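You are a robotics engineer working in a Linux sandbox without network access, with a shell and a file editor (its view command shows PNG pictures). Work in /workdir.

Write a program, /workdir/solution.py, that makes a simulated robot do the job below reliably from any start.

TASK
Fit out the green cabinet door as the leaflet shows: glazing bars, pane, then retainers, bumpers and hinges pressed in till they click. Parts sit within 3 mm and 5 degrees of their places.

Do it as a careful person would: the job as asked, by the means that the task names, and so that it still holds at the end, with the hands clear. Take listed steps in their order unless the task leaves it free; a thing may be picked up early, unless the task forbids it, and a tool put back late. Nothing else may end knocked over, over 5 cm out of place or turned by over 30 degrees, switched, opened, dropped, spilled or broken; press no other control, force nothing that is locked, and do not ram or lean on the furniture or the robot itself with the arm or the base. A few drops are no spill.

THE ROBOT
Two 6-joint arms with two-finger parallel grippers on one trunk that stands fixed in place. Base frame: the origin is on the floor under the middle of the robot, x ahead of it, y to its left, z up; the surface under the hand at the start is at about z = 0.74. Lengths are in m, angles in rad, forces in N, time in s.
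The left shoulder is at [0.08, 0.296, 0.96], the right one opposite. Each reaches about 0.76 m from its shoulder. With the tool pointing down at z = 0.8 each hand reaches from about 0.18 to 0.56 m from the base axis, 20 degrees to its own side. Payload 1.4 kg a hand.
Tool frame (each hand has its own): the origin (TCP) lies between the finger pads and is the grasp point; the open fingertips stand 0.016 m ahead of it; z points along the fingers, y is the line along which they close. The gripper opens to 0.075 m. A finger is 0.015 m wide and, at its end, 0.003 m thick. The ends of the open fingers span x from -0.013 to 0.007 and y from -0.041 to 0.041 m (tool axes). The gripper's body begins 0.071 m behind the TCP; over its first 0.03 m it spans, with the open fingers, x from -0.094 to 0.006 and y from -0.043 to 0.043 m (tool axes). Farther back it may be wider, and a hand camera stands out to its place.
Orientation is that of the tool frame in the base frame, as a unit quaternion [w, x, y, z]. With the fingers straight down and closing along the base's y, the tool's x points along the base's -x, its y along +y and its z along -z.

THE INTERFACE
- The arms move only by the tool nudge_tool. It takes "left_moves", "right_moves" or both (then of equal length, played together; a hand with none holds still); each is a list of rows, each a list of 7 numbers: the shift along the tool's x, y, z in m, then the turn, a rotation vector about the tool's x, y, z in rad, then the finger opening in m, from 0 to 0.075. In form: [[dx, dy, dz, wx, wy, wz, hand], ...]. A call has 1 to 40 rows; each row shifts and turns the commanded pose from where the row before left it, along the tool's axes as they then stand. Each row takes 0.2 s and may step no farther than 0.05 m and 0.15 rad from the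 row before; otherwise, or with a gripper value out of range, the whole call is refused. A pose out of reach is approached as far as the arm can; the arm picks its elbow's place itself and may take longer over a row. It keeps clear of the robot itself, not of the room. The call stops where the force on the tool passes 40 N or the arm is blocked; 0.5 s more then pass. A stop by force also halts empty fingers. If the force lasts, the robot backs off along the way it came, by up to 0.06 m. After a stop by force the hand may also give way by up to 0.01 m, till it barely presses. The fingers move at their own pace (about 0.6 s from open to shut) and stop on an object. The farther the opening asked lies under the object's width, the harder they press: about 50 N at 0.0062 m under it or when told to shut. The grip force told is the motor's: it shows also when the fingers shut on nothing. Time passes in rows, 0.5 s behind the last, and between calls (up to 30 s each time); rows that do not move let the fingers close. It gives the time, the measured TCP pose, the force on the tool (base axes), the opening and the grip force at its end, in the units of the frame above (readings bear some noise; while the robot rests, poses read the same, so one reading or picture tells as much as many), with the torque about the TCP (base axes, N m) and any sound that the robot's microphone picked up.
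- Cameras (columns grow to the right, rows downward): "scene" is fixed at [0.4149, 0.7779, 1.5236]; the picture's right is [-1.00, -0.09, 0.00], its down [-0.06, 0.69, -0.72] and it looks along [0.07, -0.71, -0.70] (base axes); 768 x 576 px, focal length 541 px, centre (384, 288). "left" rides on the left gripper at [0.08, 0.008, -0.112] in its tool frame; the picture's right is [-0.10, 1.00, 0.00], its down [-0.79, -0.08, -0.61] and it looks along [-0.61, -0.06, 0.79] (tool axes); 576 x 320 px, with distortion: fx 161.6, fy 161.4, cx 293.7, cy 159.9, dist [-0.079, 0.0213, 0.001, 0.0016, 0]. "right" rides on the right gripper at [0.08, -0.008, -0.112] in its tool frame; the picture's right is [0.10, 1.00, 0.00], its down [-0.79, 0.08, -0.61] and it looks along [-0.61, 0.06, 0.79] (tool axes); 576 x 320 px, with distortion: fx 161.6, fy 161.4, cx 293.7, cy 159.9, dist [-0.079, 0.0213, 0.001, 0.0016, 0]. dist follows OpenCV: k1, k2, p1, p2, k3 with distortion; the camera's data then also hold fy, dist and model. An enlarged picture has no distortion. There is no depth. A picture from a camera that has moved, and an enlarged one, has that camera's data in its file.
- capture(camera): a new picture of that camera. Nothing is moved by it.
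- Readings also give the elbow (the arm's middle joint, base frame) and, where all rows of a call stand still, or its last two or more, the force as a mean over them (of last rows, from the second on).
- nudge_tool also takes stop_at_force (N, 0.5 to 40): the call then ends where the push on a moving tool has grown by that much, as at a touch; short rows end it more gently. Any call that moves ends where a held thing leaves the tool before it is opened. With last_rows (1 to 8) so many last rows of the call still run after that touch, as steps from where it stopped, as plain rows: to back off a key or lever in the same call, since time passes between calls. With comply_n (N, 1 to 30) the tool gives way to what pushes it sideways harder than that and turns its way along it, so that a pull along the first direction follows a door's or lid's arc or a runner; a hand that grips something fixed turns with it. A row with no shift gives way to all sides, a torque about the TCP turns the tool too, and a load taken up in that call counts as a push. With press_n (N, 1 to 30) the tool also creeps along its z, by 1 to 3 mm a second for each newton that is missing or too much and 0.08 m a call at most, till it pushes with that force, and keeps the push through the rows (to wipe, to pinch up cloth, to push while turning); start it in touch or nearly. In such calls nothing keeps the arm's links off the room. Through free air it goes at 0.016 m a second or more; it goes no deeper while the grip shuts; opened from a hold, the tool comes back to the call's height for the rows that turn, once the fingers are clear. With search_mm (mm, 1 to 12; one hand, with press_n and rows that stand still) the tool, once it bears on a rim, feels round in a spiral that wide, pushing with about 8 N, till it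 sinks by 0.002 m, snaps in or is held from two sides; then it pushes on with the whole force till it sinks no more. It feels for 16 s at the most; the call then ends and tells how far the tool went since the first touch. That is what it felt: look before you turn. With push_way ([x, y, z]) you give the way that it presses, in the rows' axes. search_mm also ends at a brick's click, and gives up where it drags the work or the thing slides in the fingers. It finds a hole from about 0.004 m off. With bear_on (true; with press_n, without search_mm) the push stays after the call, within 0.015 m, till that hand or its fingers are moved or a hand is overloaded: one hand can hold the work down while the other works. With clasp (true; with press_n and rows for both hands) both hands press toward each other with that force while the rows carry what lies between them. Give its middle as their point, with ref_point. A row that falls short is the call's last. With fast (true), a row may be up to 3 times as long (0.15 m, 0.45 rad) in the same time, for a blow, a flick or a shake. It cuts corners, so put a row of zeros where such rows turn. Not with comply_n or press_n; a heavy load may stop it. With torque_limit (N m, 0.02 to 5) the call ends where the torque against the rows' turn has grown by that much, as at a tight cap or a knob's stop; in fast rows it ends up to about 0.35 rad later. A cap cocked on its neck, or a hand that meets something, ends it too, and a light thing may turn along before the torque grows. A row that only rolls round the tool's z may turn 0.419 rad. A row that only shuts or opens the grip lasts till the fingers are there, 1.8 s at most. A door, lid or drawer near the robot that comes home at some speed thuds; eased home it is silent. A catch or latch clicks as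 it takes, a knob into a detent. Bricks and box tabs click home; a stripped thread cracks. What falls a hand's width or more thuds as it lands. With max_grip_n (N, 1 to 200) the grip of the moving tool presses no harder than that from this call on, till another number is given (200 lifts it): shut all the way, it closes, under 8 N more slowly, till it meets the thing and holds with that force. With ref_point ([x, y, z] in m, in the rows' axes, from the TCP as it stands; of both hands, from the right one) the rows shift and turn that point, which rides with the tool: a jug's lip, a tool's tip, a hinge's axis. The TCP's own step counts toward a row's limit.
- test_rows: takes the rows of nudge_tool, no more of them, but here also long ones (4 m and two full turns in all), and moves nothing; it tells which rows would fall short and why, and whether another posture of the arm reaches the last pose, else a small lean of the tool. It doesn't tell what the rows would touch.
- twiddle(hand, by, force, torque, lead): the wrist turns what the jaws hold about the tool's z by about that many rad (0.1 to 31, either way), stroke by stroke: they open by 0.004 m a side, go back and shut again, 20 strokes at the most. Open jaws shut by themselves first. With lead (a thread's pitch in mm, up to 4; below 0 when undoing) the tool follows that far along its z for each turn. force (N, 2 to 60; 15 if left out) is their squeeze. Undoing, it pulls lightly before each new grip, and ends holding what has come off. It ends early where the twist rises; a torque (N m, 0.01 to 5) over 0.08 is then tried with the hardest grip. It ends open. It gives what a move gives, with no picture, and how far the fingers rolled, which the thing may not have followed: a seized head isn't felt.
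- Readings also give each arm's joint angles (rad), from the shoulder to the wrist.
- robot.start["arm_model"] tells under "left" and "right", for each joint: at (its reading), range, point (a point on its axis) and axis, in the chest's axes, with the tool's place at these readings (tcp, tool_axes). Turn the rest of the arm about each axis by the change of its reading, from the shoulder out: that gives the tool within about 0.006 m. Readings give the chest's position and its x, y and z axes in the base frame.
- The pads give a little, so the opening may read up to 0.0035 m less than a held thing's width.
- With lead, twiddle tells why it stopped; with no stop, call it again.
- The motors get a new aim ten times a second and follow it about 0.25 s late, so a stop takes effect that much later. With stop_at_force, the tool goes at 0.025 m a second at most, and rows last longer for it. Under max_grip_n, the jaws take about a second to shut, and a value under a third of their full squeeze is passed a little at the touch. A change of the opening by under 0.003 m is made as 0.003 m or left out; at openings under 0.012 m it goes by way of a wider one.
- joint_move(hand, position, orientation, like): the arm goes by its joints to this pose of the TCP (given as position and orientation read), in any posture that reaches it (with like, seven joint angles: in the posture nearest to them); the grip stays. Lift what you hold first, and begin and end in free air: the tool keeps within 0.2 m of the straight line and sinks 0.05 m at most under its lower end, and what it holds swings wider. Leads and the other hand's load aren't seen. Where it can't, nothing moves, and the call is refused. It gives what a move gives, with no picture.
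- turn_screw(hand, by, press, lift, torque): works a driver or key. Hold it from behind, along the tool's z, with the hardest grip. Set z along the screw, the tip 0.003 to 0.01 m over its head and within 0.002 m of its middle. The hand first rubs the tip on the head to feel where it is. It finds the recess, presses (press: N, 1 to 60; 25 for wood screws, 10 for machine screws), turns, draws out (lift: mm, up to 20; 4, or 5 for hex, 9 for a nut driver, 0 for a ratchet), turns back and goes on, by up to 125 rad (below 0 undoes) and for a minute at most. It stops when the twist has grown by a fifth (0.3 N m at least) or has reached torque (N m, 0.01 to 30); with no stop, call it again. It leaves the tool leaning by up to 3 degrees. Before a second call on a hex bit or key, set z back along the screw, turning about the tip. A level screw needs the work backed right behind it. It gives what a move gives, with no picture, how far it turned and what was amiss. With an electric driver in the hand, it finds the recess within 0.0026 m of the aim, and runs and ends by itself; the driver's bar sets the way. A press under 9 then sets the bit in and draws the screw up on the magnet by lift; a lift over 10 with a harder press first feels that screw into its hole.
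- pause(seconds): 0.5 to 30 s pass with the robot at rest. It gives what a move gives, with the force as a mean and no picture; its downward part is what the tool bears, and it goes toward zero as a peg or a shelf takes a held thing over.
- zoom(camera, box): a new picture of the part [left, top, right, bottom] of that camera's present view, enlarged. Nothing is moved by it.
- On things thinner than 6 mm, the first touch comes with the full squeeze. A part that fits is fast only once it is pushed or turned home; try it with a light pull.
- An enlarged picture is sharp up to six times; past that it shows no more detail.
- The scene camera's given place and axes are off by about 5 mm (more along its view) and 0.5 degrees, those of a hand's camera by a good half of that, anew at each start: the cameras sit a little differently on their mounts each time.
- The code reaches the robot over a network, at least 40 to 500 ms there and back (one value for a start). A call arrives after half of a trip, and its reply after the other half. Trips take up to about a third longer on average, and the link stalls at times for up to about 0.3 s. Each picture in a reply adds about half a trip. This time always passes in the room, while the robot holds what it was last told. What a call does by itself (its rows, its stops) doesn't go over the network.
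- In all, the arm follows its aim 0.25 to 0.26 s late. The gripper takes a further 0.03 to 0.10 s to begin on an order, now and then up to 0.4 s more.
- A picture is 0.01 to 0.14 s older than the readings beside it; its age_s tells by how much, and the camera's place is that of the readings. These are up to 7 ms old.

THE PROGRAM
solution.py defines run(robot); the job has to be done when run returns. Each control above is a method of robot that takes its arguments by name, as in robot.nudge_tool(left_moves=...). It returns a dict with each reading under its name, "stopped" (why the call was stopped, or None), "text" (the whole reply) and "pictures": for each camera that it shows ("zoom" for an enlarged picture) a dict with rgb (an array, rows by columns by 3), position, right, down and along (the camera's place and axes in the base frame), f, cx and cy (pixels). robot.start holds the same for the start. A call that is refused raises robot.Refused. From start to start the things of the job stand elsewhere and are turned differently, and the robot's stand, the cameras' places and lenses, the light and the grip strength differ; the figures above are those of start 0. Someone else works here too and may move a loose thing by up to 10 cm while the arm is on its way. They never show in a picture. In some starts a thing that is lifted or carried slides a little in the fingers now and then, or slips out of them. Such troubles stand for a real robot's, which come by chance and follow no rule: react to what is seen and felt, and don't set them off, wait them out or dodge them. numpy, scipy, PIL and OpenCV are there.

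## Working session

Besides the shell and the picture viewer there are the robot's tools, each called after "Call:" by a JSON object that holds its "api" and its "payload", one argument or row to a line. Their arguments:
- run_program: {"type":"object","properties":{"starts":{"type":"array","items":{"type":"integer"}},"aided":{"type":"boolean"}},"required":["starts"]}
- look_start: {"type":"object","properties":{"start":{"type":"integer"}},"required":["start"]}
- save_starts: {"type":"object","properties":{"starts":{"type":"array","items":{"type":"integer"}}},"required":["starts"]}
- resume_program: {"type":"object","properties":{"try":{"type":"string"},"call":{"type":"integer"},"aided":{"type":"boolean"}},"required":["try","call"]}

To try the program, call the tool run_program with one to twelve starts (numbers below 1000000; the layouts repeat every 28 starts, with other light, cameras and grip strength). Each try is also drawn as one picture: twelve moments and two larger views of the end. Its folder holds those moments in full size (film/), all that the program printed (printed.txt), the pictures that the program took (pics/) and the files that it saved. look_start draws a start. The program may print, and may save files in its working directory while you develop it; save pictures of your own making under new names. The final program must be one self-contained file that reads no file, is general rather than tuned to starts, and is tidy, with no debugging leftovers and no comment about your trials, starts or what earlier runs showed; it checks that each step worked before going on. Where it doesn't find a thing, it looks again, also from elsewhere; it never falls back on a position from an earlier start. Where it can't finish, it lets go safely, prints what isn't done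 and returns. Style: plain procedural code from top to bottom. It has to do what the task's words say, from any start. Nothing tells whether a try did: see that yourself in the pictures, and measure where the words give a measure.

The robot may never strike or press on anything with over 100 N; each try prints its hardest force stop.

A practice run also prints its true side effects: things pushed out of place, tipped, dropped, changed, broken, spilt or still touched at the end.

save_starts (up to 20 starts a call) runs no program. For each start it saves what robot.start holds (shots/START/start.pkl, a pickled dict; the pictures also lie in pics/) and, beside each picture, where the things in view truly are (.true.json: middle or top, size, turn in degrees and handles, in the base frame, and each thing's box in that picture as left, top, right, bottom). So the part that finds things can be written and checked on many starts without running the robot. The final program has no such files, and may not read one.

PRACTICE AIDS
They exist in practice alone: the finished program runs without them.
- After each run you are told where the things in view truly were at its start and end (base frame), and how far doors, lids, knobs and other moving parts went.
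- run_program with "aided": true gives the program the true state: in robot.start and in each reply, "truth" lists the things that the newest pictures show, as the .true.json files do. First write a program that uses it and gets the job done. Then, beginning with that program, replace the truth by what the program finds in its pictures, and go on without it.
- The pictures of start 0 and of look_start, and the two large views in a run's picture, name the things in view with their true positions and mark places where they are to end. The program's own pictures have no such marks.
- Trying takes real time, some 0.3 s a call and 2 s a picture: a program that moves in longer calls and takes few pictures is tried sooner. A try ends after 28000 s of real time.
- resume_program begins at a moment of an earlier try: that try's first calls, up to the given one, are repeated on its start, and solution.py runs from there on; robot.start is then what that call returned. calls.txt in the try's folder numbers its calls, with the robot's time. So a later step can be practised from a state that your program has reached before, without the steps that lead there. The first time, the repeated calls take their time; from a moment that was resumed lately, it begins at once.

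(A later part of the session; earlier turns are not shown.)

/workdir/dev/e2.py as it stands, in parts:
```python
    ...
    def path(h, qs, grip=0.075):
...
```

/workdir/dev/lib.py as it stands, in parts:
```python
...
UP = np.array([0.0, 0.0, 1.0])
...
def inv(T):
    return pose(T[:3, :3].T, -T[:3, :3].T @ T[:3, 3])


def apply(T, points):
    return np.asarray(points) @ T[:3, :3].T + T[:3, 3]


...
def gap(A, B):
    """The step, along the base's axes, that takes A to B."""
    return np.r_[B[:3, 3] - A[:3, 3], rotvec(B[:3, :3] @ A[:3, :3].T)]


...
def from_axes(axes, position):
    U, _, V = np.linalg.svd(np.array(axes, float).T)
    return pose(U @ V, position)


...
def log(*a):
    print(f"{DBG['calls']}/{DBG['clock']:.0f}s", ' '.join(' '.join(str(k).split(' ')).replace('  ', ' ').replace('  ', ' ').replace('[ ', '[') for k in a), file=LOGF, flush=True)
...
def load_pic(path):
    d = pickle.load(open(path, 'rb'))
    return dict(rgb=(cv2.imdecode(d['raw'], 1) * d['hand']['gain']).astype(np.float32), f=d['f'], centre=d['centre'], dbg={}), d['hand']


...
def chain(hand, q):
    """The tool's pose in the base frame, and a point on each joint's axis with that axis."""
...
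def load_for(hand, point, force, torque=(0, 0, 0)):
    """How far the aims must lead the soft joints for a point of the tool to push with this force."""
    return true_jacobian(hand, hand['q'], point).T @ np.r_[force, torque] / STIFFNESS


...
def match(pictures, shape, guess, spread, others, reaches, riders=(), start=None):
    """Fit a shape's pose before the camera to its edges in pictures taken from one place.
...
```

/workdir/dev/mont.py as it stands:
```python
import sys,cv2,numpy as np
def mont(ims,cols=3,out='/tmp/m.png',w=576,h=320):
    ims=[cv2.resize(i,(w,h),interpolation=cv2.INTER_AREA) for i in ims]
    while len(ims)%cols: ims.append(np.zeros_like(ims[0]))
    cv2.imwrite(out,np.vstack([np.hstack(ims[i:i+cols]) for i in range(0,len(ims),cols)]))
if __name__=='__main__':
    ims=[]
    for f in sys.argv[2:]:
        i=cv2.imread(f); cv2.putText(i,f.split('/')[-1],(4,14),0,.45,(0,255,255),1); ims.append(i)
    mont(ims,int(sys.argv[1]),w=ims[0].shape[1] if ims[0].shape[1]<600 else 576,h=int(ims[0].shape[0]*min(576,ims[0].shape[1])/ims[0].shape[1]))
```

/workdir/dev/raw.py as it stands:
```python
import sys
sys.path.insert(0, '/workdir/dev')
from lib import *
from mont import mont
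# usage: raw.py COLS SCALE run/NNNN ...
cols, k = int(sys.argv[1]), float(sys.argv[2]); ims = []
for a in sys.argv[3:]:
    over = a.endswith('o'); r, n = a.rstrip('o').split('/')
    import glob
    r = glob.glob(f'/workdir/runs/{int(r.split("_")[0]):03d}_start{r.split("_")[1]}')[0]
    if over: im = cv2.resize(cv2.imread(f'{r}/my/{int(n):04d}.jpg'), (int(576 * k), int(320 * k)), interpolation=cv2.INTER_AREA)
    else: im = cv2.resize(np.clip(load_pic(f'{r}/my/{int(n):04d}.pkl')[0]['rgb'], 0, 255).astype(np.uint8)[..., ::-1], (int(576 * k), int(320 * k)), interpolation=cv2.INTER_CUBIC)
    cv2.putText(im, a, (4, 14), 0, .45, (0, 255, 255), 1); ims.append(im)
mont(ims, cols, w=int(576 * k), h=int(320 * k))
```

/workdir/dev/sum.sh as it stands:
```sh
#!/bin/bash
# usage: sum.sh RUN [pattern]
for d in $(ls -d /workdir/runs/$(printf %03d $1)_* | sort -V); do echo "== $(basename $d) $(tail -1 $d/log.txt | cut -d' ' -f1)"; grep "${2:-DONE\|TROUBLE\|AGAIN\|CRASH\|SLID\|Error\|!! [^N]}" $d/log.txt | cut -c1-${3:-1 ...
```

```bash
cd /workdir; dev/sum.sh 20 'mount\|PICK\|press\|DONE\|!!\|TROUBLE\|SLID\|INSP\|STAGED\|AGAIN' 130 | grep -v "None \['heard: snap"
```

```text
== 020_start0 449/758s
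13/19s mount [154.3 118.5 413.3 141.5] [1.8 0.5 -4.1] [0.13, 0.13]
42/60s mount [140.8 138.5 434.5 112.5] [0.5 -0.4 15. ] [0.08, 0.08]
53/78s PICK left retainer [-154.3 451.6 5.8] yaw 18 tilt 53
80/123s  press 10 21 [0.8 -0.3 1.1] 0.012 0 -136 26 y-170 t0
81/128s  press 14 21 [1.6 -0.3 1.8] 0.012 0 -137 26 y-170 t1
82/133s  press 18 21 [1.2 -0.5 0.9] 0.012 0 -137 26 y-170 t1
83/137s  press 21 21 [1.6 -0.6 1.9] 0.012 0 -137 26 y-170 t1
88/142s INSPECT retainer 0.99 153 [0.8 0.1 1.1 -0. -0.1 0. ] 0 -137 26 y-171 t0
91/151s PICK right retainer [0. -137. 12.] yaw 13 tilt 29
105/171s  press 10 45 [0.2 -0.1 0.3] 0.0124 0 -137 26 y-168 t0
106/175s  press 14 45 [0.5 -0.1 0.7] 0.0124 0 -137 26 y-168 t0
107/180s  press 18 45 [0.5 -0.1 0.6] 0.0124 0 -137 26 y-168 t0
108/185s  press 22 45 [0.1 -0.1 0.2] 0.0124 0 -137 26 y-168 t0
109/190s  press 27 45 [0.3 -0.1 -0.5] 0.0124 -1 -137 25 y-168 t0
113/196s DONE retainer -1 -137 25 y-168 t0
117/203s PICK left retainer [-141.3 496.2 5.7] yaw 24 tilt 49
142/245s  press 10 23 [1.8 0.1 0.5] 0.0126 87 0 26 y-164 t1
143/249s  press 14 23 [1.6 -0. -0.1] 0.0126 87 0 26 y-164 t0
144/253s  press 18 23 [1.1 -0. -0.5] 0.0126 86 1 26 y-164 t0
145/256s  !! stopped in row 12 (left hand): the arm was blocked; the commanded pose is now the measured one []
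145/256s  press 22 23 [2.2 -0.5 2.6] 0.0126 87 0 29 y-164 t1
146/259s  !! stopped in row 13 (left hand): the arm was blocked; the commanded pose is now the measured one []
146/259s  press 23 23 [2.4 -0.5 0.4] 0.0126 87 0 27 y-164 t2
151/264s INSPECT retainer 0.99 148 [0.7 -0.4 1.1 0.1 -0.1 -0. ] 87 0 26 y-162 t0
154/273s PICK right retainer [87. 0. 12.] yaw 24 tilt 37
168/294s  press 10 32 [0.3 -0.2 0.5] 0.0124 88 0 26 y-165 t0
169/297s  press 14 32 [-0.2 -0.1 0.2] 0.0124 88 0 26 y-165 t0
170/302s  press 18 32 [0.3 -0.1 0.7] 0.0124 88 0 26 y-164 t0
171/307s  press 22 32 [0.3 -0.1 0.1] 0.0124 88 0 26 y-165 t0
172/310s  !! stopped in row 11 (right hand): the arm was blocked; the commanded pose is now the measured one []
172/310s  press 27 32 [-0.3 0.1 0.4] 0.0124 88 0 26 y-165 t0
173/312s  !! stopped in row 11 (right hand): the arm was blocked; the commanded pose is now the measured one ['heard: snap']
173/312s  press 32 32 [-0.3 0.4 -1.9] 0.0124 87 0 25 y-165 t0
177/319s DONE retainer 87 0 25 y-165 t0
181/327s PICK left retainer [-91.4 481.3 5.6] yaw 19 tilt 29
207/366s  press 10 50 [0.2 0.2 1.3] 0.0124 0 137 26 y-148 t0
208/370s  press 14 50 [0.2 0.2 0.3] 0.0124 0 137 25 y-148 t0
213/374s INSPECT retainer 1.0 139 [0.6 -0. -0.2 0.1 0.9 0. ] 0 137 25 y-148 t0
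214/377s DONE retainer 0 137 25 y-148 t0
217/381s PICK left retainer [-38.1 467.5 5.8] yaw 15 tilt 29
241/418s  press 10 44 [0.8 -0.1 0. ] 0.0124 -87 0 26 y-165 t0
242/422s  press 14 44 [0.8 -0.1 0.3] 0.0124 -87 0 26 y-165 t0
243/427s  press 18 44 [1.1 -0.2 0.5] 0.0124 -87 0 26 y-165 t0
244/432s  press 22 44 [0.9 -0.2 -0.1] 0.0124 -87 0 26 y-165 t0
245/437s  press 27 44 [1. -0.3 -0.9] 0.0124 -87 0 25 y-165 t0
250/442s INSPECT retainer 1.0 133 [0.5 -0.3 -0.2 0.1 0.7 -0. ] -87 0 25 y-165 t0
251/444s DONE retainer -87 0 25 y-165 t0
254/449s PICK left bumper [-106.6 435.2 5.9] yaw 13 tilt 41
281/493s  press 10 28 [0.1 0.2 -0.7] 0.0145 -105 -154 24 y-173 t0
282/496s  press 14 28 [0.1 0. -1.8] 0.0145 -105 -154 23 y-173 t0
287/501s INSPECT bumper 0.93 62 [-0.4 0. -0.2 -0. -0.1 0. ] -105 -154 23 y-173 t0
288/503s DONE bumper -105 -154 23 y-173 t0
291/509s PICK left bumper [-58.1 418.7 5.9] yaw 10 tilt 29
332/565s  press 10 45 [2.8 -0.1 -0. ] 0.0143 -106 155 24 y-146 t0
333/569s  press 14 45 [3. -0.1 -0.1] 0.0143 -106 155 24 y-146 t0
334/573s  press 18 45 [2.7 0.6 -1.4] 0.0143 -106 155 23 y-146 t0
339/577s INSPECT bumper 0.9 84 [-0.2 -0.1 -0.1 0. -0.1 -0. ] -106 155 23 y-146 t0
340/580s DONE bumper -106 155 23 y-146 t0
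343/584s PICK left hinge [56.2 450.1 0.3] yaw -8 tilt 29
369/625s STAGED [-104.7 69.6 22. ] -103 70 62 y-90 t0
371/630s PICK right hinge [-104.7 69.6 22. ] yaw 0 tilt 37
397/668s  press 10 33 [-1.7 0.2 3. ] 0.0173 107 -110 52 y-89 t0
398/672s  press 14 33 [-1.3 0.2 2.9] 0.0173 107 -110 51 y-89 t0
399/676s  press 18 33 [-1.1 0.1 2.1] 0.0175 107 -109 50 y-89 t0
404/680s INSPECT hinge 0.81 85 [1.6 -0.4 0.5 -0.8 0.4 9.3] 107 -109 50 y-89 t0
405/683s DONE hinge 107 -109 50 y-89 t0
411/693s PICK left hinge [119.6 312.4 0.2] yaw -26 tilt 47
438/732s  press 10 26 [1.1 -0.2 2.9] 0.0175 107 111 52 y-90 t0
439/736s  press 14 26 [1.2 0.2 2.6] 0.0175 107 111 51 y-89 t0
440/741s  press 18 26 [1.4 0.8 2.8] 0.0175 107 111 52 y-89 t0
441/746s  press 22 26 [1.5 0.8 1.7] 0.0175 107 111 50 y-89 t0
446/749s INSPECT hinge 1.0 105 [1.5 -0. 0.6 -0.7 0.9 5.8] 107 111 50 y-89 t0
447/752s DONE hinge 107 111 50 y-89 t0
== 020_start3 
13/21s mount [169.7 122.5 431.5 143.5] [-3.1 -0.3 -1.8] [0.19, 0.19]
48/80s mount [148.4 144.5 414.8 121.5] [2.4 -0.7 1.9] [0.02, 0.02]
56/94s PICK left retainer [-137.2 392.5 5.8] yaw 10 tilt 51
59/104s TROUBLE the retainer is no longer where it was
66/116s PICK left retainer [-138.1 392.7 5.8] yaw 10 tilt 51
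69/125s TROUBLE the retainer is no longer where it was
76/138s PICK left retainer [-137.4 392.9 5.8] yaw 10 tilt 51
79/147s TROUBLE the retainer is no longer where it was
86/160s PICK left retainer [-137.8 440.6 5.8] yaw 17 tilt 51
89/169s TROUBLE the retainer is no longer where it was
== 020_start5 
13/21s mount [153.9 121.5 419.9 143.5] [-0. -0. 0.4] [0.05, 0.05]
38/64s mount [128.8 119.5 426.3 125.5] [2.8 0.4 17.1] [4.13, 4.13]
42/70s mount [156.4 148.5 426.3 125.5] [-0.7 -1.7 3.3] [0.04, 0.04]
53/90s PICK left retainer [-114.2 438.2 5.8] yaw 13 tilt 55
58/102s TROUBLE the retainer is no longer where it was
65/116s PICK left retainer [-114.4 439.1 5.7] yaw 13 tilt 55
70/127s TROUBLE the retainer is no longer where it was
77/141s PICK left retainer [-114.6 438.5 5.7] yaw 13 tilt 55
82/152s TROUBLE the retainer is no longer where it was
89/166s PICK left retainer [-114.3 439.4 5.7] yaw 13 tilt 55
94/177s TROUBLE the retainer is no longer where it was
== 020_start14 
13/21s mount [158.3 121.5 425.6 145.5] [-2.2 0. 1.8] [0.14, 0.14]
42/68s mount [144.7 150.5 407.5 130.5] [3.2 -2.4 -0. ] [0.29, 0.29]
53/88s PICK left retainer [-91.8 436.6 5.7] yaw 13 tilt 51
78/135s  press 10 21 [0.6 -0.2 1.1] 0.0122 0 -137 26 y-165 t0
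79/140s  press 14 21 [0.5 -0.3 0.6] 0.0122 -1 -136 25 y-165 t0
84/145s INSPECT retainer 0.95 145 [0.1 -0.1 0.1 -0.1 -0.3 -0. ] -1 -136 25 y-165 t0
85/148s DONE retainer -1 -136 25 y-165 t0
88/154s PICK left retainer [-78.1 481.8 5.9] yaw 19 tilt 47
111/197s  press 10 24 [0.4 -0.2 1.7] 0.0125 86 1 26 y-157 t0
112/201s  press 14 24 [-0.3 -0.2 1.4] 0.0125 86 1 26 y-157 t0
113/206s  press 18 24 [0.2 -0.2 1.4] 0.0125 86 1 26 y-157 t0
114/211s  press 22 24 [-0. -0.2 1.3] 0.0125 86 1 26 y-157 t0
115/214s  !! stopped in row 13 (left hand): the arm was blocked; the commanded pose is now the measured one []
115/214s  press 24 24 [2.8 -0.3 3. ] 0.0125 88 -1 28 y-157 t1
120/219s INSPECT retainer 0.98 143 [1. -0.5 1.2 0.4 -0.3 0. ] 88 0 26 y-156 t0
123/229s PICK right retainer [87. 0. 12.] yaw 24 tilt 39
134/247s TROUBLE the retainer is not in the fingers
142/263s PICK left retainer [-28.3 467.6 5.8] yaw 15 tilt 47
196/346s  press 10 24 [-2. -19.6 6.4] 0.0122 87 0 26 y145 t0
197/350s  press 14 24 [-4.5 -20. 6.2] 0.0122 87 0 26 y141 t0
198/355s  press 18 24 [-3.1 -20. 6.3] 0.0122 87 0 26 y141 t0
199/360s  press 22 24 [-3.2 -20. 6.6] 0.0122 87 0 26 y141 t0
200/363s  !! stopped in row 10 (left hand): the arm was blocked; the commanded pose is now the measured one []
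200/363s  press 24 24 [8.4 -21.2 19. ] 0.0122 87 0 26 y141 t0
205/367s INSPECT retainer 0.99 121 [1. -0. 1. -0. -0.1 -0. ] 86 -1 26 y124 t0
208/377s PICK right retainer [87. 0. 12.] yaw 24 tilt 39
222/401s  press 10 31 [0.9 -0.2 0.2] 0.0122 87 -1 26 y118 t1
223/405s  press 14 31 [1.1 -0.2 0.6] 0.0122 87 -1 26 y118 t1
224/409s  press 18 31 [0.9 -0.2 0.6] 0.0122 87 -1 26 y118 t1
225/415s  press 22 31 [1.2 -0.2 1.2] 0.0122 87 -1 26 y118 t1
226/418s  !! stopped in row 11 (right hand): the arm was blocked; the commanded pose is now the measured one ['heard: snap']
226/418s  press 27 31 [0.8 -0.2 -0.8] 0.0122 87 -1 25 y118 t0
230/424s DONE retainer 87 -1 25 y118 t0
234/433s PICK left retainer [21.6 454.9 5.8] yaw 12 tilt 29
256/470s  press 10 45 [0.5 -0.2 0.2] 0.0125 0 136 26 y-142 t0
257/474s  press 14 45 [0.4 -0.2 0.2] 0.0125 0 136 26 y-142 t0
258/478s  press 18 45 [0.3 -0.2 0.1] 0.0125 0 136 26 y-142 t0
259/483s  press 22 45 [0.6 -0.2 0.5] 0.0125 0 136 26 y-142 t0
260/489s  press 27 45 [0.4 -0.1 -1. ] 0.0125 0 136 25 y-142 t0
265/494s INSPECT retainer 0.0 0 [-0.2 -0.1 -0. 0. -0. 0. ] 0 136 25 y-142 t0
266/497s DONE retainer 0 136 25 y-142 t0
275/510s TROUBLE no retainer was found
283/523s TROUBLE no retainer was found
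291/535s TROUBLE no retainer was found
297/543s PICK left retainer [179.2 463.2 6.2] yaw 10 tilt 47
300/549s TROUBLE the retainer is no longer where it was
```

```bash
cd /workdir; cat > dev/t9.py <<'E'
import sys,glob,re; sys.path.insert(0,'/workdir/dev')
from lib import *
rows=[]
for r in ('020_start0','020_start14'):
    L=open(f'/workdir/runs/{r}/log.txt').read().split('\n')
    pics=sorted(int(f[-8:-4]) for f in glob.glob(f'/workdir/runs/{r}/my/*.pkl'))
    for i,l in enumerate(L):
        m=re.match(r'(\d+)/\d+s\s+press (\d+)',l)
        if not m or int(m[2])<21: continue
        n=max(p for p in pics if p<int(m[1])); _,h=load_pic(f'/workdir/runs/{r}/my/{n:04d}.pkl')
        pt=apply(h['held']['pose'],h['held']['kind']['grip'][2]*UP); F=int(m[2])
        G=[];Q=[]
        for a in np.linspace(0,2*np.pi,7):
            ld=load_for(h,pt,np.array([2.5*np.cos(a),2.5*np.sin(a),-F])); g=gap(chain(h,h['q'])[0],chain(h,h['q']+ld)[0]); G.append([np.linalg.norm(g[:3]),np.linalg.norm(g[3:]),-g[2]]); Q.append(np.abs(ld))
        b=re.search(r'row (\d+)',L[i-1])
        print(h['name'][0],F,'ramp',F//3,'BLOCK '+b[1] if b else 'ok      ',(np.array(G)[[0,3]]*1e3).round().ravel(),(np.max(Q,0)*1e3).round()[:5], np.degrees(h['q']+ld).round()[1:4])
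E
python3 dev/t9.py; grep -A3 PICK runs/020_start3/log.txt | head -8 | cut -c1-150;  grep -A3 PICK runs/020_start5/log.txt | sed -n 1,10p | cut -c1-150; grep -A14 'PICK right retainer' runs/020_start14/log.txt | head -14 | cut -c1-150; ls runs/020_start3/my | grep jpg | sed -n 28,36p | tr '\n' ' '
```

```text
l 21 ramp 7 ok       [225. 606. 165. 247. 695. 172.] [ 21. 181. 117. 413.  45.] [82. 55. 26.]
r 22 ramp 7 ok       [110. 304.  75. 148. 461.  82.] [ 15. 134.  91. 236.  45.] [49. 99. 18.]
r 27 ramp 9 ok       [138. 391.  89. 175. 548.  93.] [ 15. 163. 109. 276.  45.] [ 51. 101.  20.]
l 22 ramp 7 BLOCK 12 [217. 584. 157. 244. 697. 165.] [ 22. 184. 118. 396.  47.] [81. 56. 29.]
l 23 ramp 7 BLOCK 13 [226. 613. 162. 254. 726. 169.] [ 22. 192. 123. 412.  48.] [81. 56. 30.]
r 22 ramp 7 ok       [168. 438. 125. 199. 574. 134.] [ 20. 169. 106. 299.  47.] [74. 59. 33.]
r 27 ramp 9 BLOCK 11 [207. 553. 147. 236. 689. 152.] [ 20. 206. 128. 354.  48.] [76. 60. 36.]
r 32 ramp 10 BLOCK 11 [244. 668. 166. 272. 804. 167.] [ 20. 243. 150. 410.  48.] [78. 62. 40.]
l 22 ramp 7 ok       [124. 344.  85. 151. 464.  89.] [ 17. 146.  95. 237.  53.] [58. 84. 30.]
l 27 ramp 9 ok       [153. 435. 100. 179. 555. 101.] [ 17. 178. 114. 278.  55.] [60. 85. 32.]
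l 22 ramp 7 ok       [189. 520. 141. 218. 645. 149.] [ 20. 174. 113. 353. 110.] [72. 62. 33.]
l 22 ramp 7 ok       [210. 559. 157. 239. 674. 166.] [ 21. 180. 116. 380.  46.] [78. 59. 26.]
l 24 ramp 8 BLOCK 13 [229. 615. 168. 257. 730. 176.] [ 21. 196. 125. 411.  46.] [79. 60. 28.]
l 22 ramp 7 ok       [209. 558. 156. 237. 671. 165.] [ 21. 180. 115. 379.  59.] [77. 59. 26.]
l 24 ramp 8 BLOCK 10 [228. 614. 167. 255. 727. 174.] [ 21. 196. 125. 409.  60.] [78. 60. 28.]
r 22 ramp 7 ok       [171. 456. 125. 202. 591. 132.] [ 20. 171. 108. 311.  46.] [76. 57. 36.]
r 27 ramp 9 BLOCK 11 [211. 575. 146. 240. 709. 149.] [ 20. 209. 130. 370.  46.] [78. 59. 39.]
l 22 ramp 7 ok       [119. 321.  85. 154. 466.  93.] [ 16. 141.  93. 231.  53.] [55. 89. 23.]
l 27 ramp 9 ok       [149. 410. 101. 182. 555. 106.] [ 17. 172. 112. 271.  54.] [57. 90. 25.]
56/94s PICK left retainer [-137.2 392.5 5.8] yaw 10 tilt 51
59/104s  part 0.16 25 [-136.2 401.9 6.3] [2.5 9. 0.5 -0.1 0.1 0. ]
59/104s TROUBLE the retainer is no longer where it was
66/116s  part 1.0 37 [-138.1 392.7 5.8] [2.4 0.9 -0.2 -0. 0.1 0. ]
--
66/116s PICK left retainer [-138.1 392.7 5.8] yaw 10 tilt 51
69/125s  part 0.22 33 [-135.2 407.8 8.2] [5.4 14.5 2.3 -0.1 -0.1 -0. ]
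69/125s TROUBLE the retainer is no longer where it was
53/90s PICK left retainer [-114.2 438.2 5.8] yaw 13 tilt 55
56/100s  part 0.87 136 [-113.3 436.5 5.7] [0.4 -1.9 -0.1 3.3 0.9 0. ]
58/102s  part 0.59 92 [-114. 437.8 5.8] [-0.3 1.4 0.1 3.1 -0.3 0. ]
58/102s TROUBLE the retainer is no longer where it was
--
65/116s PICK left retainer [-114.4 439.1 5.7] yaw 13 tilt 55
68/125s  part 0.9 139 [-113.7 437.  5.7] [0.2 -2.2 0. 2.8 0.8 0. ]
70/127s  part 0.59 92 [-113.8 437.9 5.6] [0.1 0.9 -0.1 2.9 -0.5 0. ]
70/127s TROUBLE the retainer is no longer where it was
--
123/229s PICK right retainer [87. 0. 12.] yaw 24 tilt 39
124/234s  travel lead [-1. 40. -27.2 0.4 6.8 4.9]
126/236s  door 0.82 997 [-0.5 1.9 1.3 2.8 0.7 4.4]
127/236s  part 1.0 143 [87.9 0. 13.1] [0.9 -0.4 1.1 -0.2 1. 0. ]
129/239s  door 0.75 948 [0.6 -0.7 -0.3 -2. -0.4 -1.7]
130/239s  part 1.0 145 [87.9 0.1 13.3] [0. 0.1 0.2 -0.4 0.2 -0. ]
133/246s  grasp miss [4.4 -0.3 10.2 -11.5 -26.6 -2.3]
134/247s  width 0.0 43.0 [24.8 0.4 31.3]
134/247s TROUBLE the retainer is not in the fingers
142/263s  part 1.0 41 [-28.3 467.6 5.8] [0.6 1.1 -0.2 -0. 0. 0. ]
142/263s  part 1.0 47 [21.2 453.5 5.8] [0.1 0.9 -0.2 -0. -0. -0. ]
142/263s PICK left retainer [-28.3 467.6 5.8] yaw 15 tilt 47
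145/270s  part 1.0 146 [-28.7 467.1 6.6] [-0.5 -0.5 0.8 3.6 0.2 -0. ]
147/273s  part 0.98 151 [-29.1 467.8 7.5] [-0.2 0.8 0.9 3.2 -0.7 0. ]
0047.jpg 0048.jpg 0050.jpg 0051.jpg 0053.jpg 0054.jpg 0056.jpg 0059.jpg 0066.jpg 
```

```bash
cd /workdir; python3 dev/raw.py 3 0.85 20_3/56o 20_3/59o 20_3/89o 20_5/58o 20_14/130o 20_14/265o; grep -h 'travel lead\|errors' runs/020_*/log.txt | cut -c1-200; python3 - <<'E'
import sys; sys.path.insert(0,'/workdir/dev')
from lib import *
for n in (126,129,130,211,214):
    try: _,h=load_pic(f'/workdir/runs/020_start14/my/{n:04d}.pkl')
    except Exception: continue
    print(n,h['name'],np.degrees(h['q']),(h['aim']-h['q'])*1e3)
E
grep -A10 'PICK right retainer' runs/020_start14/log.txt | tail -10 | cut -c1-150; grep 'grasp miss' runs/020_*/log.txt | cut -c6-100
```

```text
25/36s errors [16.3 19.4 0.8 -3.8 -2.4 -26.9 -8.9 -1.3 3. 16.5 -6.8 -38.4 1.9 0.5 2.7 0.9 0.8 -0.8 3.8 3.4 2. -0.1 1.2 0. -1.3] door in base [530.9 -51. 737.8]
51/74s errors [-25.2 -10. 3.2 3.6 -2.6 41.7 2.4 -5. 3.6 -42.5 25.3 -46.9 2.5 1.1 2.8 2.1 0.4 -0.3 5.4 5.3 1. -0. 1.4 -0.4 -1.6] door in base [543.7 -46.9 735.5]
180/327s  travel lead [11.4 -5.3 2.2 11.8 0.1 -4.6]
182/331s  travel lead [-0.8 -6.7 26.9 -11.3 -8.6 -3.6]
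25/41s errors [-1.7 -20.9 1.1 -3. -2.2 12. 3.1 0.6 1.4 -23.8 -20.3 18.2 3. 1.4 0.5 -1.1 -1.2 -0.7 1.8 0.9 3.1 0.2 0.8 -0.2 -1.5] door in base [537.9 -41.2 737.6]
51/83s errors [15.4 -15.6 1. 2.6 -2. -11. -4.4 -9.2 10.7 30.4 14.6 6.5 2.2 -0.2 3.6 1.7 1.3 -1.3 5. 5.8 0.7 -0.2 1.5 0.5 -1.1] door in base [527.3 -47.3 738.1]
124/234s  travel lead [-1. 40. -27.2 0.4 6.8 4.9]
209/382s  travel lead [7.1 -10.2 36.7 -27.5 1.2 0.3]
4/10s  travel lead [9.3 -13. 23.8 -18.8 -0. 13.1]
8/17s  travel lead [2.2 26.9 -37.9 22.2 4.5 -14.2]
25/42s errors [-12. 19.5 2.7 -4.3 -3.3 -28.2 -0.6 4.8 4. -28.4 28.2 -37.7 4.5 -0.3 2.4 1.5 1.7 -1.4 1.1 2.3 3.2 -0.2 0.9 0.3 -1.4] door in base [541.8 -55.1 735.3]
37/68s  travel lead [-4.2 21.8 -27. 4.1 -9.1 -7.2]
54/89s errors [28. 7.3 17.1 18.1 -11.7 88.5 -20.9 104.8 24.6 -76.9 -51.6 -87. 24.7 -15.3 -2.3 -10.6 -5.8 13.3 -21.4 14.5 9. 0.6 -1.8 -10.8 -6.3] door in base [513.1 -70.9 717.9]
25/42s errors [0.6 -9. -0.6 -2.9 -2.1 30.2 3.8 0.6 -4.5 7.7 19.3 30.1 2.5 0.9 2.1 -2. -0.6 -0.6 3. 1.3 1.9 0.1 0.8 -0.3 -0.8] door in base [534.3 -47.8 739.3]
51/85s errors [-11.5 7.7 2.8 2.6 -1.6 29.4 0.6 1.5 -3.4 -43.7 -10.4 -22.3 3.7 1. 0. -0.6 -4.7 1.4 3.2 2.2 1.1 0.6 0.8 -0. -1.1] door in base [543.6 -55.8 736.5]
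126 right [24.8 61.8 53.  26.3 91.1 -0.8] [-4.7 26.8  6.3 -8.1  3.4  3.4]
129 right [24.5 64.1 55.4 21.5 91.1 -1.2] [-10.4  33.2  -6.5   1.6   8.6   0.1]
130 right [24.5 64.1 55.4 21.5 91.1 -1.2] [-10.4  33.2  -6.5   1.6   8.6   0.1]
211 right [24.7 63.3 51.7 27.  91.3 -1. ] [  3.9   1.   29.4 -20.1  -0.3   3.8]
214 right [24.3 65.3 54.1 22.4 91.2 -1. ] [  1.8   1.8  33.9 -23.2  -5.9   4.3]
209/382s  travel lead [7.1 -10.2 36.7 -27.5 1.2 0.3]
211/385s  door 0.77 919 [0.8 2.2 0.7 1.7 1.4 2.5]
212/385s  part 1.0 142 [87.8 0.1 13.2] [0.8 -0.3 1.2 -0.2 0.9 -0. ]
214/388s  door 0.75 939 [0.6 -0.9 -0. 1. -0.8 -1.8]
215/388s  part 0.98 143 [87.9 0.2 13.3] [0.1 0.1 0.1 -0. -0.4 0. ]
219/396s  grasp miss [0.9 -2.4 0.5 -5.1 16.4 -6. ]
220/397s  width 0.0122 59.8 [15.8 2.4 26.1]
221/397s  door 0.76 931 [-0.5 1.1 -0.5 2.5 0.7 3.7]
222/401s  press 10 31 [0.9 -0.2 0.2] 0.0122 87 -1 26 y118 t1
223/405s  press 14 31 [1.1 -0.2 0.6] 0.0122 87 -1 26 y118 t1
020_start0/log.txt:60/92s  grasp miss [0.3 -0.3 0.4 2.1 1. 0.5]
020_start0/log.txt:102/166s  grasp miss [1.9 -0.1 1.7 2.5 -3.9 -4.2]
020_start0/log.txt:126/219s  grasp miss [1.7 0.6 0.2 12.5 -7.3 5.3]
020_start0/log.txt:165/289s  grasp miss [3.1 -0.8 1. -5.6 -0.1 0.6]
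020_start0/log.txt:191/343s  grasp miss [0.9 2.7 1. 4.5 41.7 5.8]
020_start0/log.txt:223/391s  grasp miss [0.4 -0.2 1.5 -0.6 -4.4 0.5]
020_start0/log.txt:263/464s  grasp miss [0. 0.9 -1. 7.5 7.1 4.5]
020_start0/log.txt:300/523s  grasp miss [0. 0.3 1.3 0.3 1.3 0.8]
020_start0/log.txt:352/598s  grasp miss [2.6 1.5 3.4 3.5 -11.9 4. ]
020_start0/log.txt:380/644s  grasp miss [1.3 1.9 1.2 7.2 -1.4 -3.6]
020_start0/log.txt:421/709s  grasp miss [1.2 1.2 3.5 5.5 -6.9 4.1]
020_start14/log.txt:62/106s  grasp miss [1.3 -0.5 0.5 -5.3 -7.2 -0.6]
020_start14/log.txt:94/167s  grasp miss [0.8 -0.4 0.1 0.9 -0. 0.1]
020_start14/log.txt:133/246s  grasp miss [4.4 -0.3 10.2 -11.5 -26.6 -2.3]
020_start14/log.txt:148/276s  grasp miss [0.4 -0.6 0.2 -4.1 -2.3 1.3]
020_start14/log.txt:219/396s  grasp miss [0.9 -2.4 0.5 -5.1 16.4 -6. ]
020_start14/log.txt:241/446s  grasp miss [1.7 -0.3 1.4 -7.4 -3.5 0.6]
```

View /tmp/m.png

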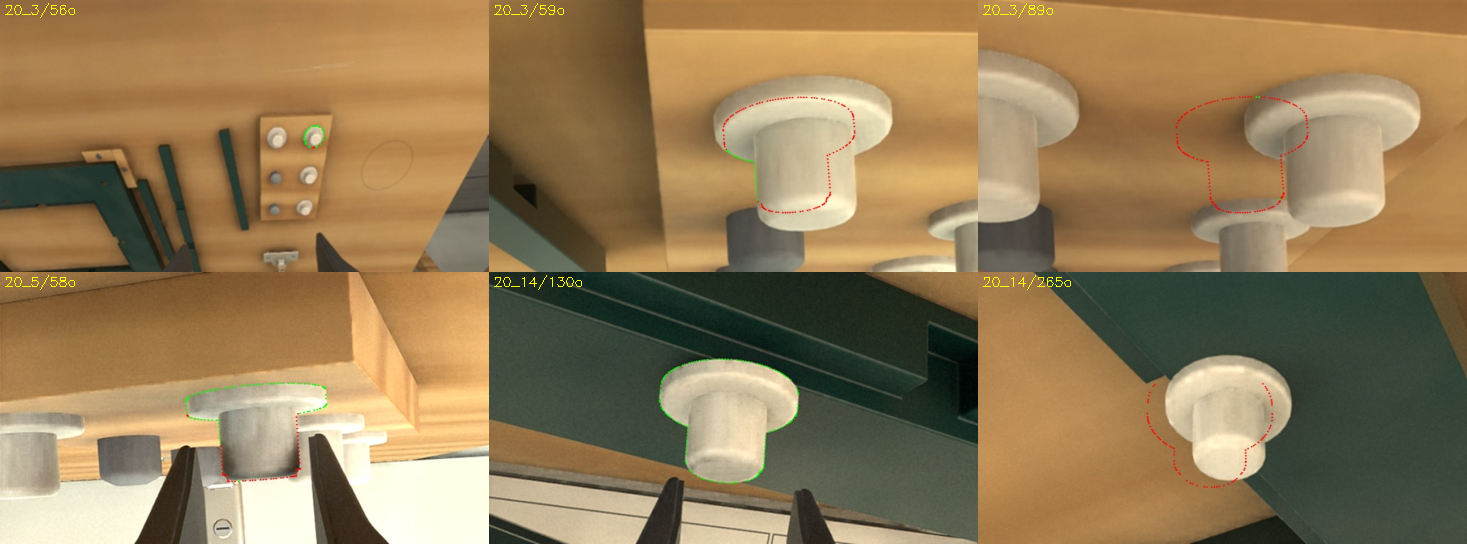

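```bash
cd /workdir; sed -n '/^28\//,/^56\//p' runs/020_start3/log.txt | grep -v part | cut -c1-120 | head -32; cat > dev/t10.py <<'E'
import sys,glob; sys.path.insert(0,'/workdir/dev')
from lib import *
r=sys.argv[1]; last=None
for f in sorted(glob.glob(f'/workdir/runs/{r}/my/*.pkl')):
    n=int(f[-8:-4])
    if not int(sys.argv[2])<=n<=int(sys.argv[3]): continue
    h=pickle.load(open(f,'rb'))['hand']
    if last is not None and np.abs(last-h['q']).max()<1e-4: continue
    last=h['q']; print(n,h['name'][0],np.degrees(h['q']).round(),((h['aim']-h['q'])*1e3).round(),gap(chain(h,h['q'])[0],h['aim_pose'])[:3]*1e3,h['grip'])
E
python3 dev/t10.py 020_start3 0 54;  python3 dev/t10.py 020_start14 0 27; grep -n '^[1-9]/\|^1[0-2]/' runs/020_start3/log.txt | cut -c1-200
```

```text
3 r [-23.  14.  85.  80.  90. -13.] [ -2. -19.   7.  16.  -7.  -7.] [-5.3  2.6  4.3] 0.075
5 r [-5. 13. 95. 72. 90. -5.] [  9. -13.  24. -19.  -0.  13.] [-1.4  3.4 -2.3] 0.075
7 r [ 16.   7. 107.  66.  90.  15.] [  4. -13.  11. -10.  14.  10.] [-0.1 -1.1  0.3] 0.075
9 r [35. 35. 49. 84. 91.  5.] [  2.  27. -38.  22.   4. -14.] [ 1.9  0.8 -1.6] 0.075
11 r [32. 31. 84. 54. 89.  8.] [ -4. -23.  21. -15.  -9.  11.] [-0.7 -0.3  3.8] 0.075
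15 r [ 26.  34.  79.  46.  65. -45.] [ -5.  15. -12.  -7.  -7. -12.] [ 4.6  0.7 -2.4] 0.075
18 r [ 41.  27.  97.  31. 109.  38.] [  4. -14.   3.  -3.   6.   8.] [0.1 1.7 5.6] 0.075
21 r [ 32.  28. 100.   7.  86.  -0.] [ -2.   4.   5. -15.  -9.  -8.] [ 0.8  0.4 -1.9] 0.075
24 r [ 20.   4. 114.  32.  72. -23.] [  2. -10.   8.  10.  -6.  -6.] [-4.5 -0.1  0.1] 0.075
28 l [-22.  14.  85.  81.  90. -13.] [ 2.  5. -6.  8.  4. -8.] [-0.5  0.4  0.2] 0.075
30 l [-5. 13. 96. 71. 90. -5.] [  7. -15.   3.  -4.  -4.   7.] [ 0.7 -2.9  3.3] 0.075
32 l [ 16.   7. 107.  66.  90.  16.] [ -4.  -8.   6. -14.   9.  -1.] [2.4 2.  0. ] 0.075
34 l [35. 36. 48. 84. 91.  5.] [  3.  13. -13.  11.   3. -10.] [-0.2 -0.1 -2.3] 0.075
36 l [34. 11. 94. 56. 95. 14.] [ -1. -15.   5.  -8.   7.   2.] [1.1 1.  3.9] 0.075
38 l [32. 28. 84. 53. 88.  8.] [ -4.  22. -27.   4.  -9.  -7.] [ 4.9 -2.5 -1.4] 0.075
42 l [ 28.  42.  68.  46.  69. -36.] [ -4.  19. -19.   1.  -9.  -9.] [ 3.7 -1.  -3.1] 0.075
46 l [ 39.  35.  86.  29. 111.  42.] [  4. -21.  12. -13.   8.   2.] [ 0.4 -1.   7.7] 0.075
50 l [32. 32. 87. 12. 90.  3.] [ -3. -21.   3. -10. -11.  -8.] [ 1.5 -0.8 11.9] 0.075
53 l [ 20.   8. 102.  37.  76. -21.] [ -3. -21.  12.  11.  -9.  -8.] [-5.4  1.9  2.7] 0.075
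3 r [-23.  14.  85.  80.  91. -13.] [ -6. -15.   8.  -5. -11.  -8.] [-1.1  0.2  2.1] 0.075
5 r [-5. 13. 95. 72. 90. -5.] [  6. -12.  13. -16.  -9.   8.] [ 0.6  3.4 -0.2] 0.075
7 r [ 16.   7. 107.  66.  90.  16.] [  1. -16.  10.  -9.   1.   3.] [-0.4  0.1  1.3] 0.075
9 r [35. 36. 47. 85. 91.  5.] [ 3. 12. -5.  3.  5. -9.] [ 0.7  0.3 -3.4] 0.075
11 r [33. 31. 84. 54. 93.  8.] [ -7. -18.  11. -12.   7.   6.] [ 2.5 -2.6  4.1] 0.075
15 r [ 26.  34.  80.  46.  68. -46.] [-4. 14. -9. -8. -8. -7.] [ 3.7  1.2 -2.7] 0.075
18 r [ 41.  28.  97.  31. 112.  35.] [  4. -14.   4.  -6.  11.  11.] [1.  1.5 5.6] 0.075
21 r [ 32.  27. 101.   6.  89.  -3.] [ -4.  -9.   7. -13. -13. -10.] [1.3 0.2 3.9] 0.075
24 r [ 21.   4. 114.  31.  75. -26.] [ -9. -12.   7.  13. -15. -11.] [-3.5 -2.8  1.1] 0.075
1:4/10s  travel lead [9.3 -13. 23.8 -18.8 -0. 13.1]
2:8/17s  travel lead [2.2 26.9 -37.9 22.2 4.5 -14.2]
3:9/17s door fits [(0.8, 458), (0.59, 383), (0.27, 171), (0.32, 201)]
4:11/21s  door 0.93 557 [-0.8 -4.5 -0.5 6.3 0.3 -3.8]
5:12/21s  door 0.81 1626 [-0.2 -0.4 -0.5 2.1 -2.5 1.4]
```

```bash
cd /workdir; ls runs/020_start3 runs/020_start3/pics | head -30 | tr '\n' ' '; head -12 runs/020_start3/calls.txt | cut -c1-200; cat runs/020_start3/pics/$(ls runs/020_start3/pics | grep zoom.*json | head -1) | head -c 700; echo; grep -n '' runs/020_start3/log.txt | sed -n 20,48p | cut -c1-120
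```

```text
runs/020_start3: calls.txt film film.png log.txt my pics printed.txt solution.py  runs/020_start3/pics: 000_left.json 000_left.png 000_right.json 000_right.png 000_scene.json 000_scene.png 004_zoom.json 004_zoom.png 006_zoom.json 006_zoom.png 009_zoom.json 009_zoom.png 011_zoom.json 011_zoom.png 014_zoom.json 014_zoom.png 015_zoom.json 015_zoom.png 016_zoom.json 1 3.2 s nudge_tool
2 7.1 s nudge_tool
3 7.5 s zoom
4 9.8 s nudge_tool
5 10.2 s zoom
6 12.5 s nudge_tool
7 12.9 s zoom
8 17.0 s nudge_tool
9 17.3 s zoom
10 21.3 s nudge_tool
11 21.6 s zoom
12 22.3 s zoom
{"position": [0.247, -0.4166, 1.1051], "right": [0.0802, 0.9967, -0.0016], "down": [0.7892, -0.0625, 0.6109], "along": [0.6089, -0.0502, -0.7917], "f": 498.9, "cx": 288.9, "cy": 199.1, "age_s": 0.025}
20:25/42s  res [0.5 -1. -0. -0.2 2. 4. ]
21:25/42s  res [-0. 0.1 0.1 3.5 0.5 -0.2]
22:34/60s door fits [(0.46, 250), (0.4, 239), (0.42, 166), (0.4, 161)]
23:36/64s door fits [(0.68, 339), (0.58, 315), (0.43, 241), (0.53, 289)]
24:37/68s  travel lead [-4.2 21.8 -27. 4.1 -9.1 -7.2]
25:38/68s  door 0.68 327 [3.3 5.5 10.8 -9.2 8. -9.7]
26:39/68s  door 0.5 730 [0.9 4.6 6.8 -33. 28.3 -0.9]
27:42/73s  door 0.94 857 [-9.9 23.5 -5. -11.6 56.9 -29.1]
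28:43/73s  door 0.85 2078 [-0.2 0.1 0. 0.8 -0.7 0. ]
29:46/80s  door 0.59 476 [-4.5 20.5 -13.1 -110. -23.4 -34.5]
30:47/80s  door 0.48 1017 [-1.6 -0.4 0.8 3.6 -3.5 3.6]
31:48/80s mount [148.4 144.5 414.8 121.5] [2.4 -0.7 1.9] [0.02, 0.02]
32:50/85s  door 0.88 740 [1.5 5. 8.2 -30. 19.7 -18.3]
33:51/85s  door 0.86 1969 [0.3 -0. 0. 0.8 1.2 -0.3]
34:53/89s  door 0.9 637 [7.4 18.9 8.1 -4.9 31.3 -9.6]
35:54/89s  door 0.88 2037 [0.5 -0.3 -1.4 -1.1 -1. -0.1]
36:54/89s errors [28. 7.3 17.1 18.1 -11.7 88.5 -20.9 104.8 24.6 -76.9 -51.6 -87. 24.7 -15.3 -2.3 -10.6 -5.8 13.3 -21.4 1
37:54/89s  res [-5.6 -15.6 -8. 44.2 -44.3 8.3]
38:54/89s  res [-2.2 -12.6 7.6 17.4 5.4 -8.8]
39:54/89s  res [1.3 2.7 4.7 14.1 27.1 -8.8]
40:54/89s  res [2.5 11.3 -9.8 -40.2 -13.5 -14.1]
41:54/89s  res [2.4 5. 3.7 -13.2 12.1 -10.1]
42:54/89s  res [1.6 9.2 2.1 -6.6 9.4 -11.3]
43:56/94s  part 1.0 33 [-32.5 440.7 6. ] [2.3 1.1 -0. -0. 0. -0. ]
44:56/94s  part 1.0 36 [-137.2 392.5 5.8] [1.6 0.9 -0.2 -0. 0.1 0. ]
45:56/94s  part 1.0 37 [-84.9 440.7 5.9] [1.9 1. -0.1 -0. 0. -0. ]
46:56/94s  part 0.95 37 [-137. 440.8 5.9] [1.8 1.1 -0.1 -0. 0. -0. ]
47:56/94s PICK left retainer [-137.2 392.5 5.8] yaw 10 tilt 51
48:59/104s  part 0.16 25 [-136.2 401.9 6.3] [2.5 9. 0.5 -0.1 0.1 0. ]
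```

```bash
cd /workdir; python3 dev/raw.py 3 0.85 20_3/34o 20_3/36o 20_3/46o 20_3/9o 20_14/264o 20_14/260 2>&1 | tail -1 ; python3 dev/raw.py 3 0.85 20_3/34o 20_3/36o 20_3/46o 20_3/9o 20_14/264o; cat > dev/t11.py <<'E'
import sys,glob,json; sys.path.insert(0,'/workdir/dev')
from lib import *
for r in sys.argv[1:]:
    J=sorted(glob.glob(f'/workdir/runs/{r}/pics/*zoom.json')); P=sorted(glob.glob(f'/workdir/runs/{r}/my/*.pkl')); print(r,len(J),len(P)); D=[]
    for j,f in zip(J,P):
        h=pickle.load(open(f,'rb'))['hand']; d=json.load(open(j)); l=h['lens']
        m=inv(h['home'])@from_axes([l['right'],l['down'],l['along']],l['position'])
        g=gap(chain(h,h['q'])[0]@m,from_axes([d['right'],d['down'],d['along']],d['position']))*1e3; D.append(g)
        if np.abs(g[:3]).max()>1.2: print(' ',f[-8:-4],h['name'],g)
    print(np.std(D,0),np.abs(D).max(0))
E
python3 dev/t11.py 020_start3 020_start14 | head -30; grep '^26[3-5]/' runs/020_start14/log.txt | cut -c1-120
```

```text
FileNotFoundError: [Errno 2] No such file or directory: '/workdir/runs/020_start14/my/0260.pkl'
020_start3 41 41
  0046 left [-0.1  0.3 -1.3  0.9  1.2  0.6]
  0047 left [-0.2  0.3 -1.3  0.9  1.2  0.6]
  0048 left [-0.2  0.2 -1.3  0.9  1.2  0.6]
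[0.3 0.4 0.4 1.1 1.1 0.8] [0.6 0.9 1.3 2.2 4.3 2.5]
020_start14 116 116
[0.3 0.2 0.2 0.8 0.8 0.8] [1.  0.9 0.7 2.5 3.6 3.8]
265/494s  door 0.72 573 [-0.3 4.6 -1.1 -5.2 1.7 -2.2]
265/494s INSPECT retainer 0.0 0 [-0.2 -0.1 -0. 0. -0. 0. ] 0 136 25 y-142 t0
```

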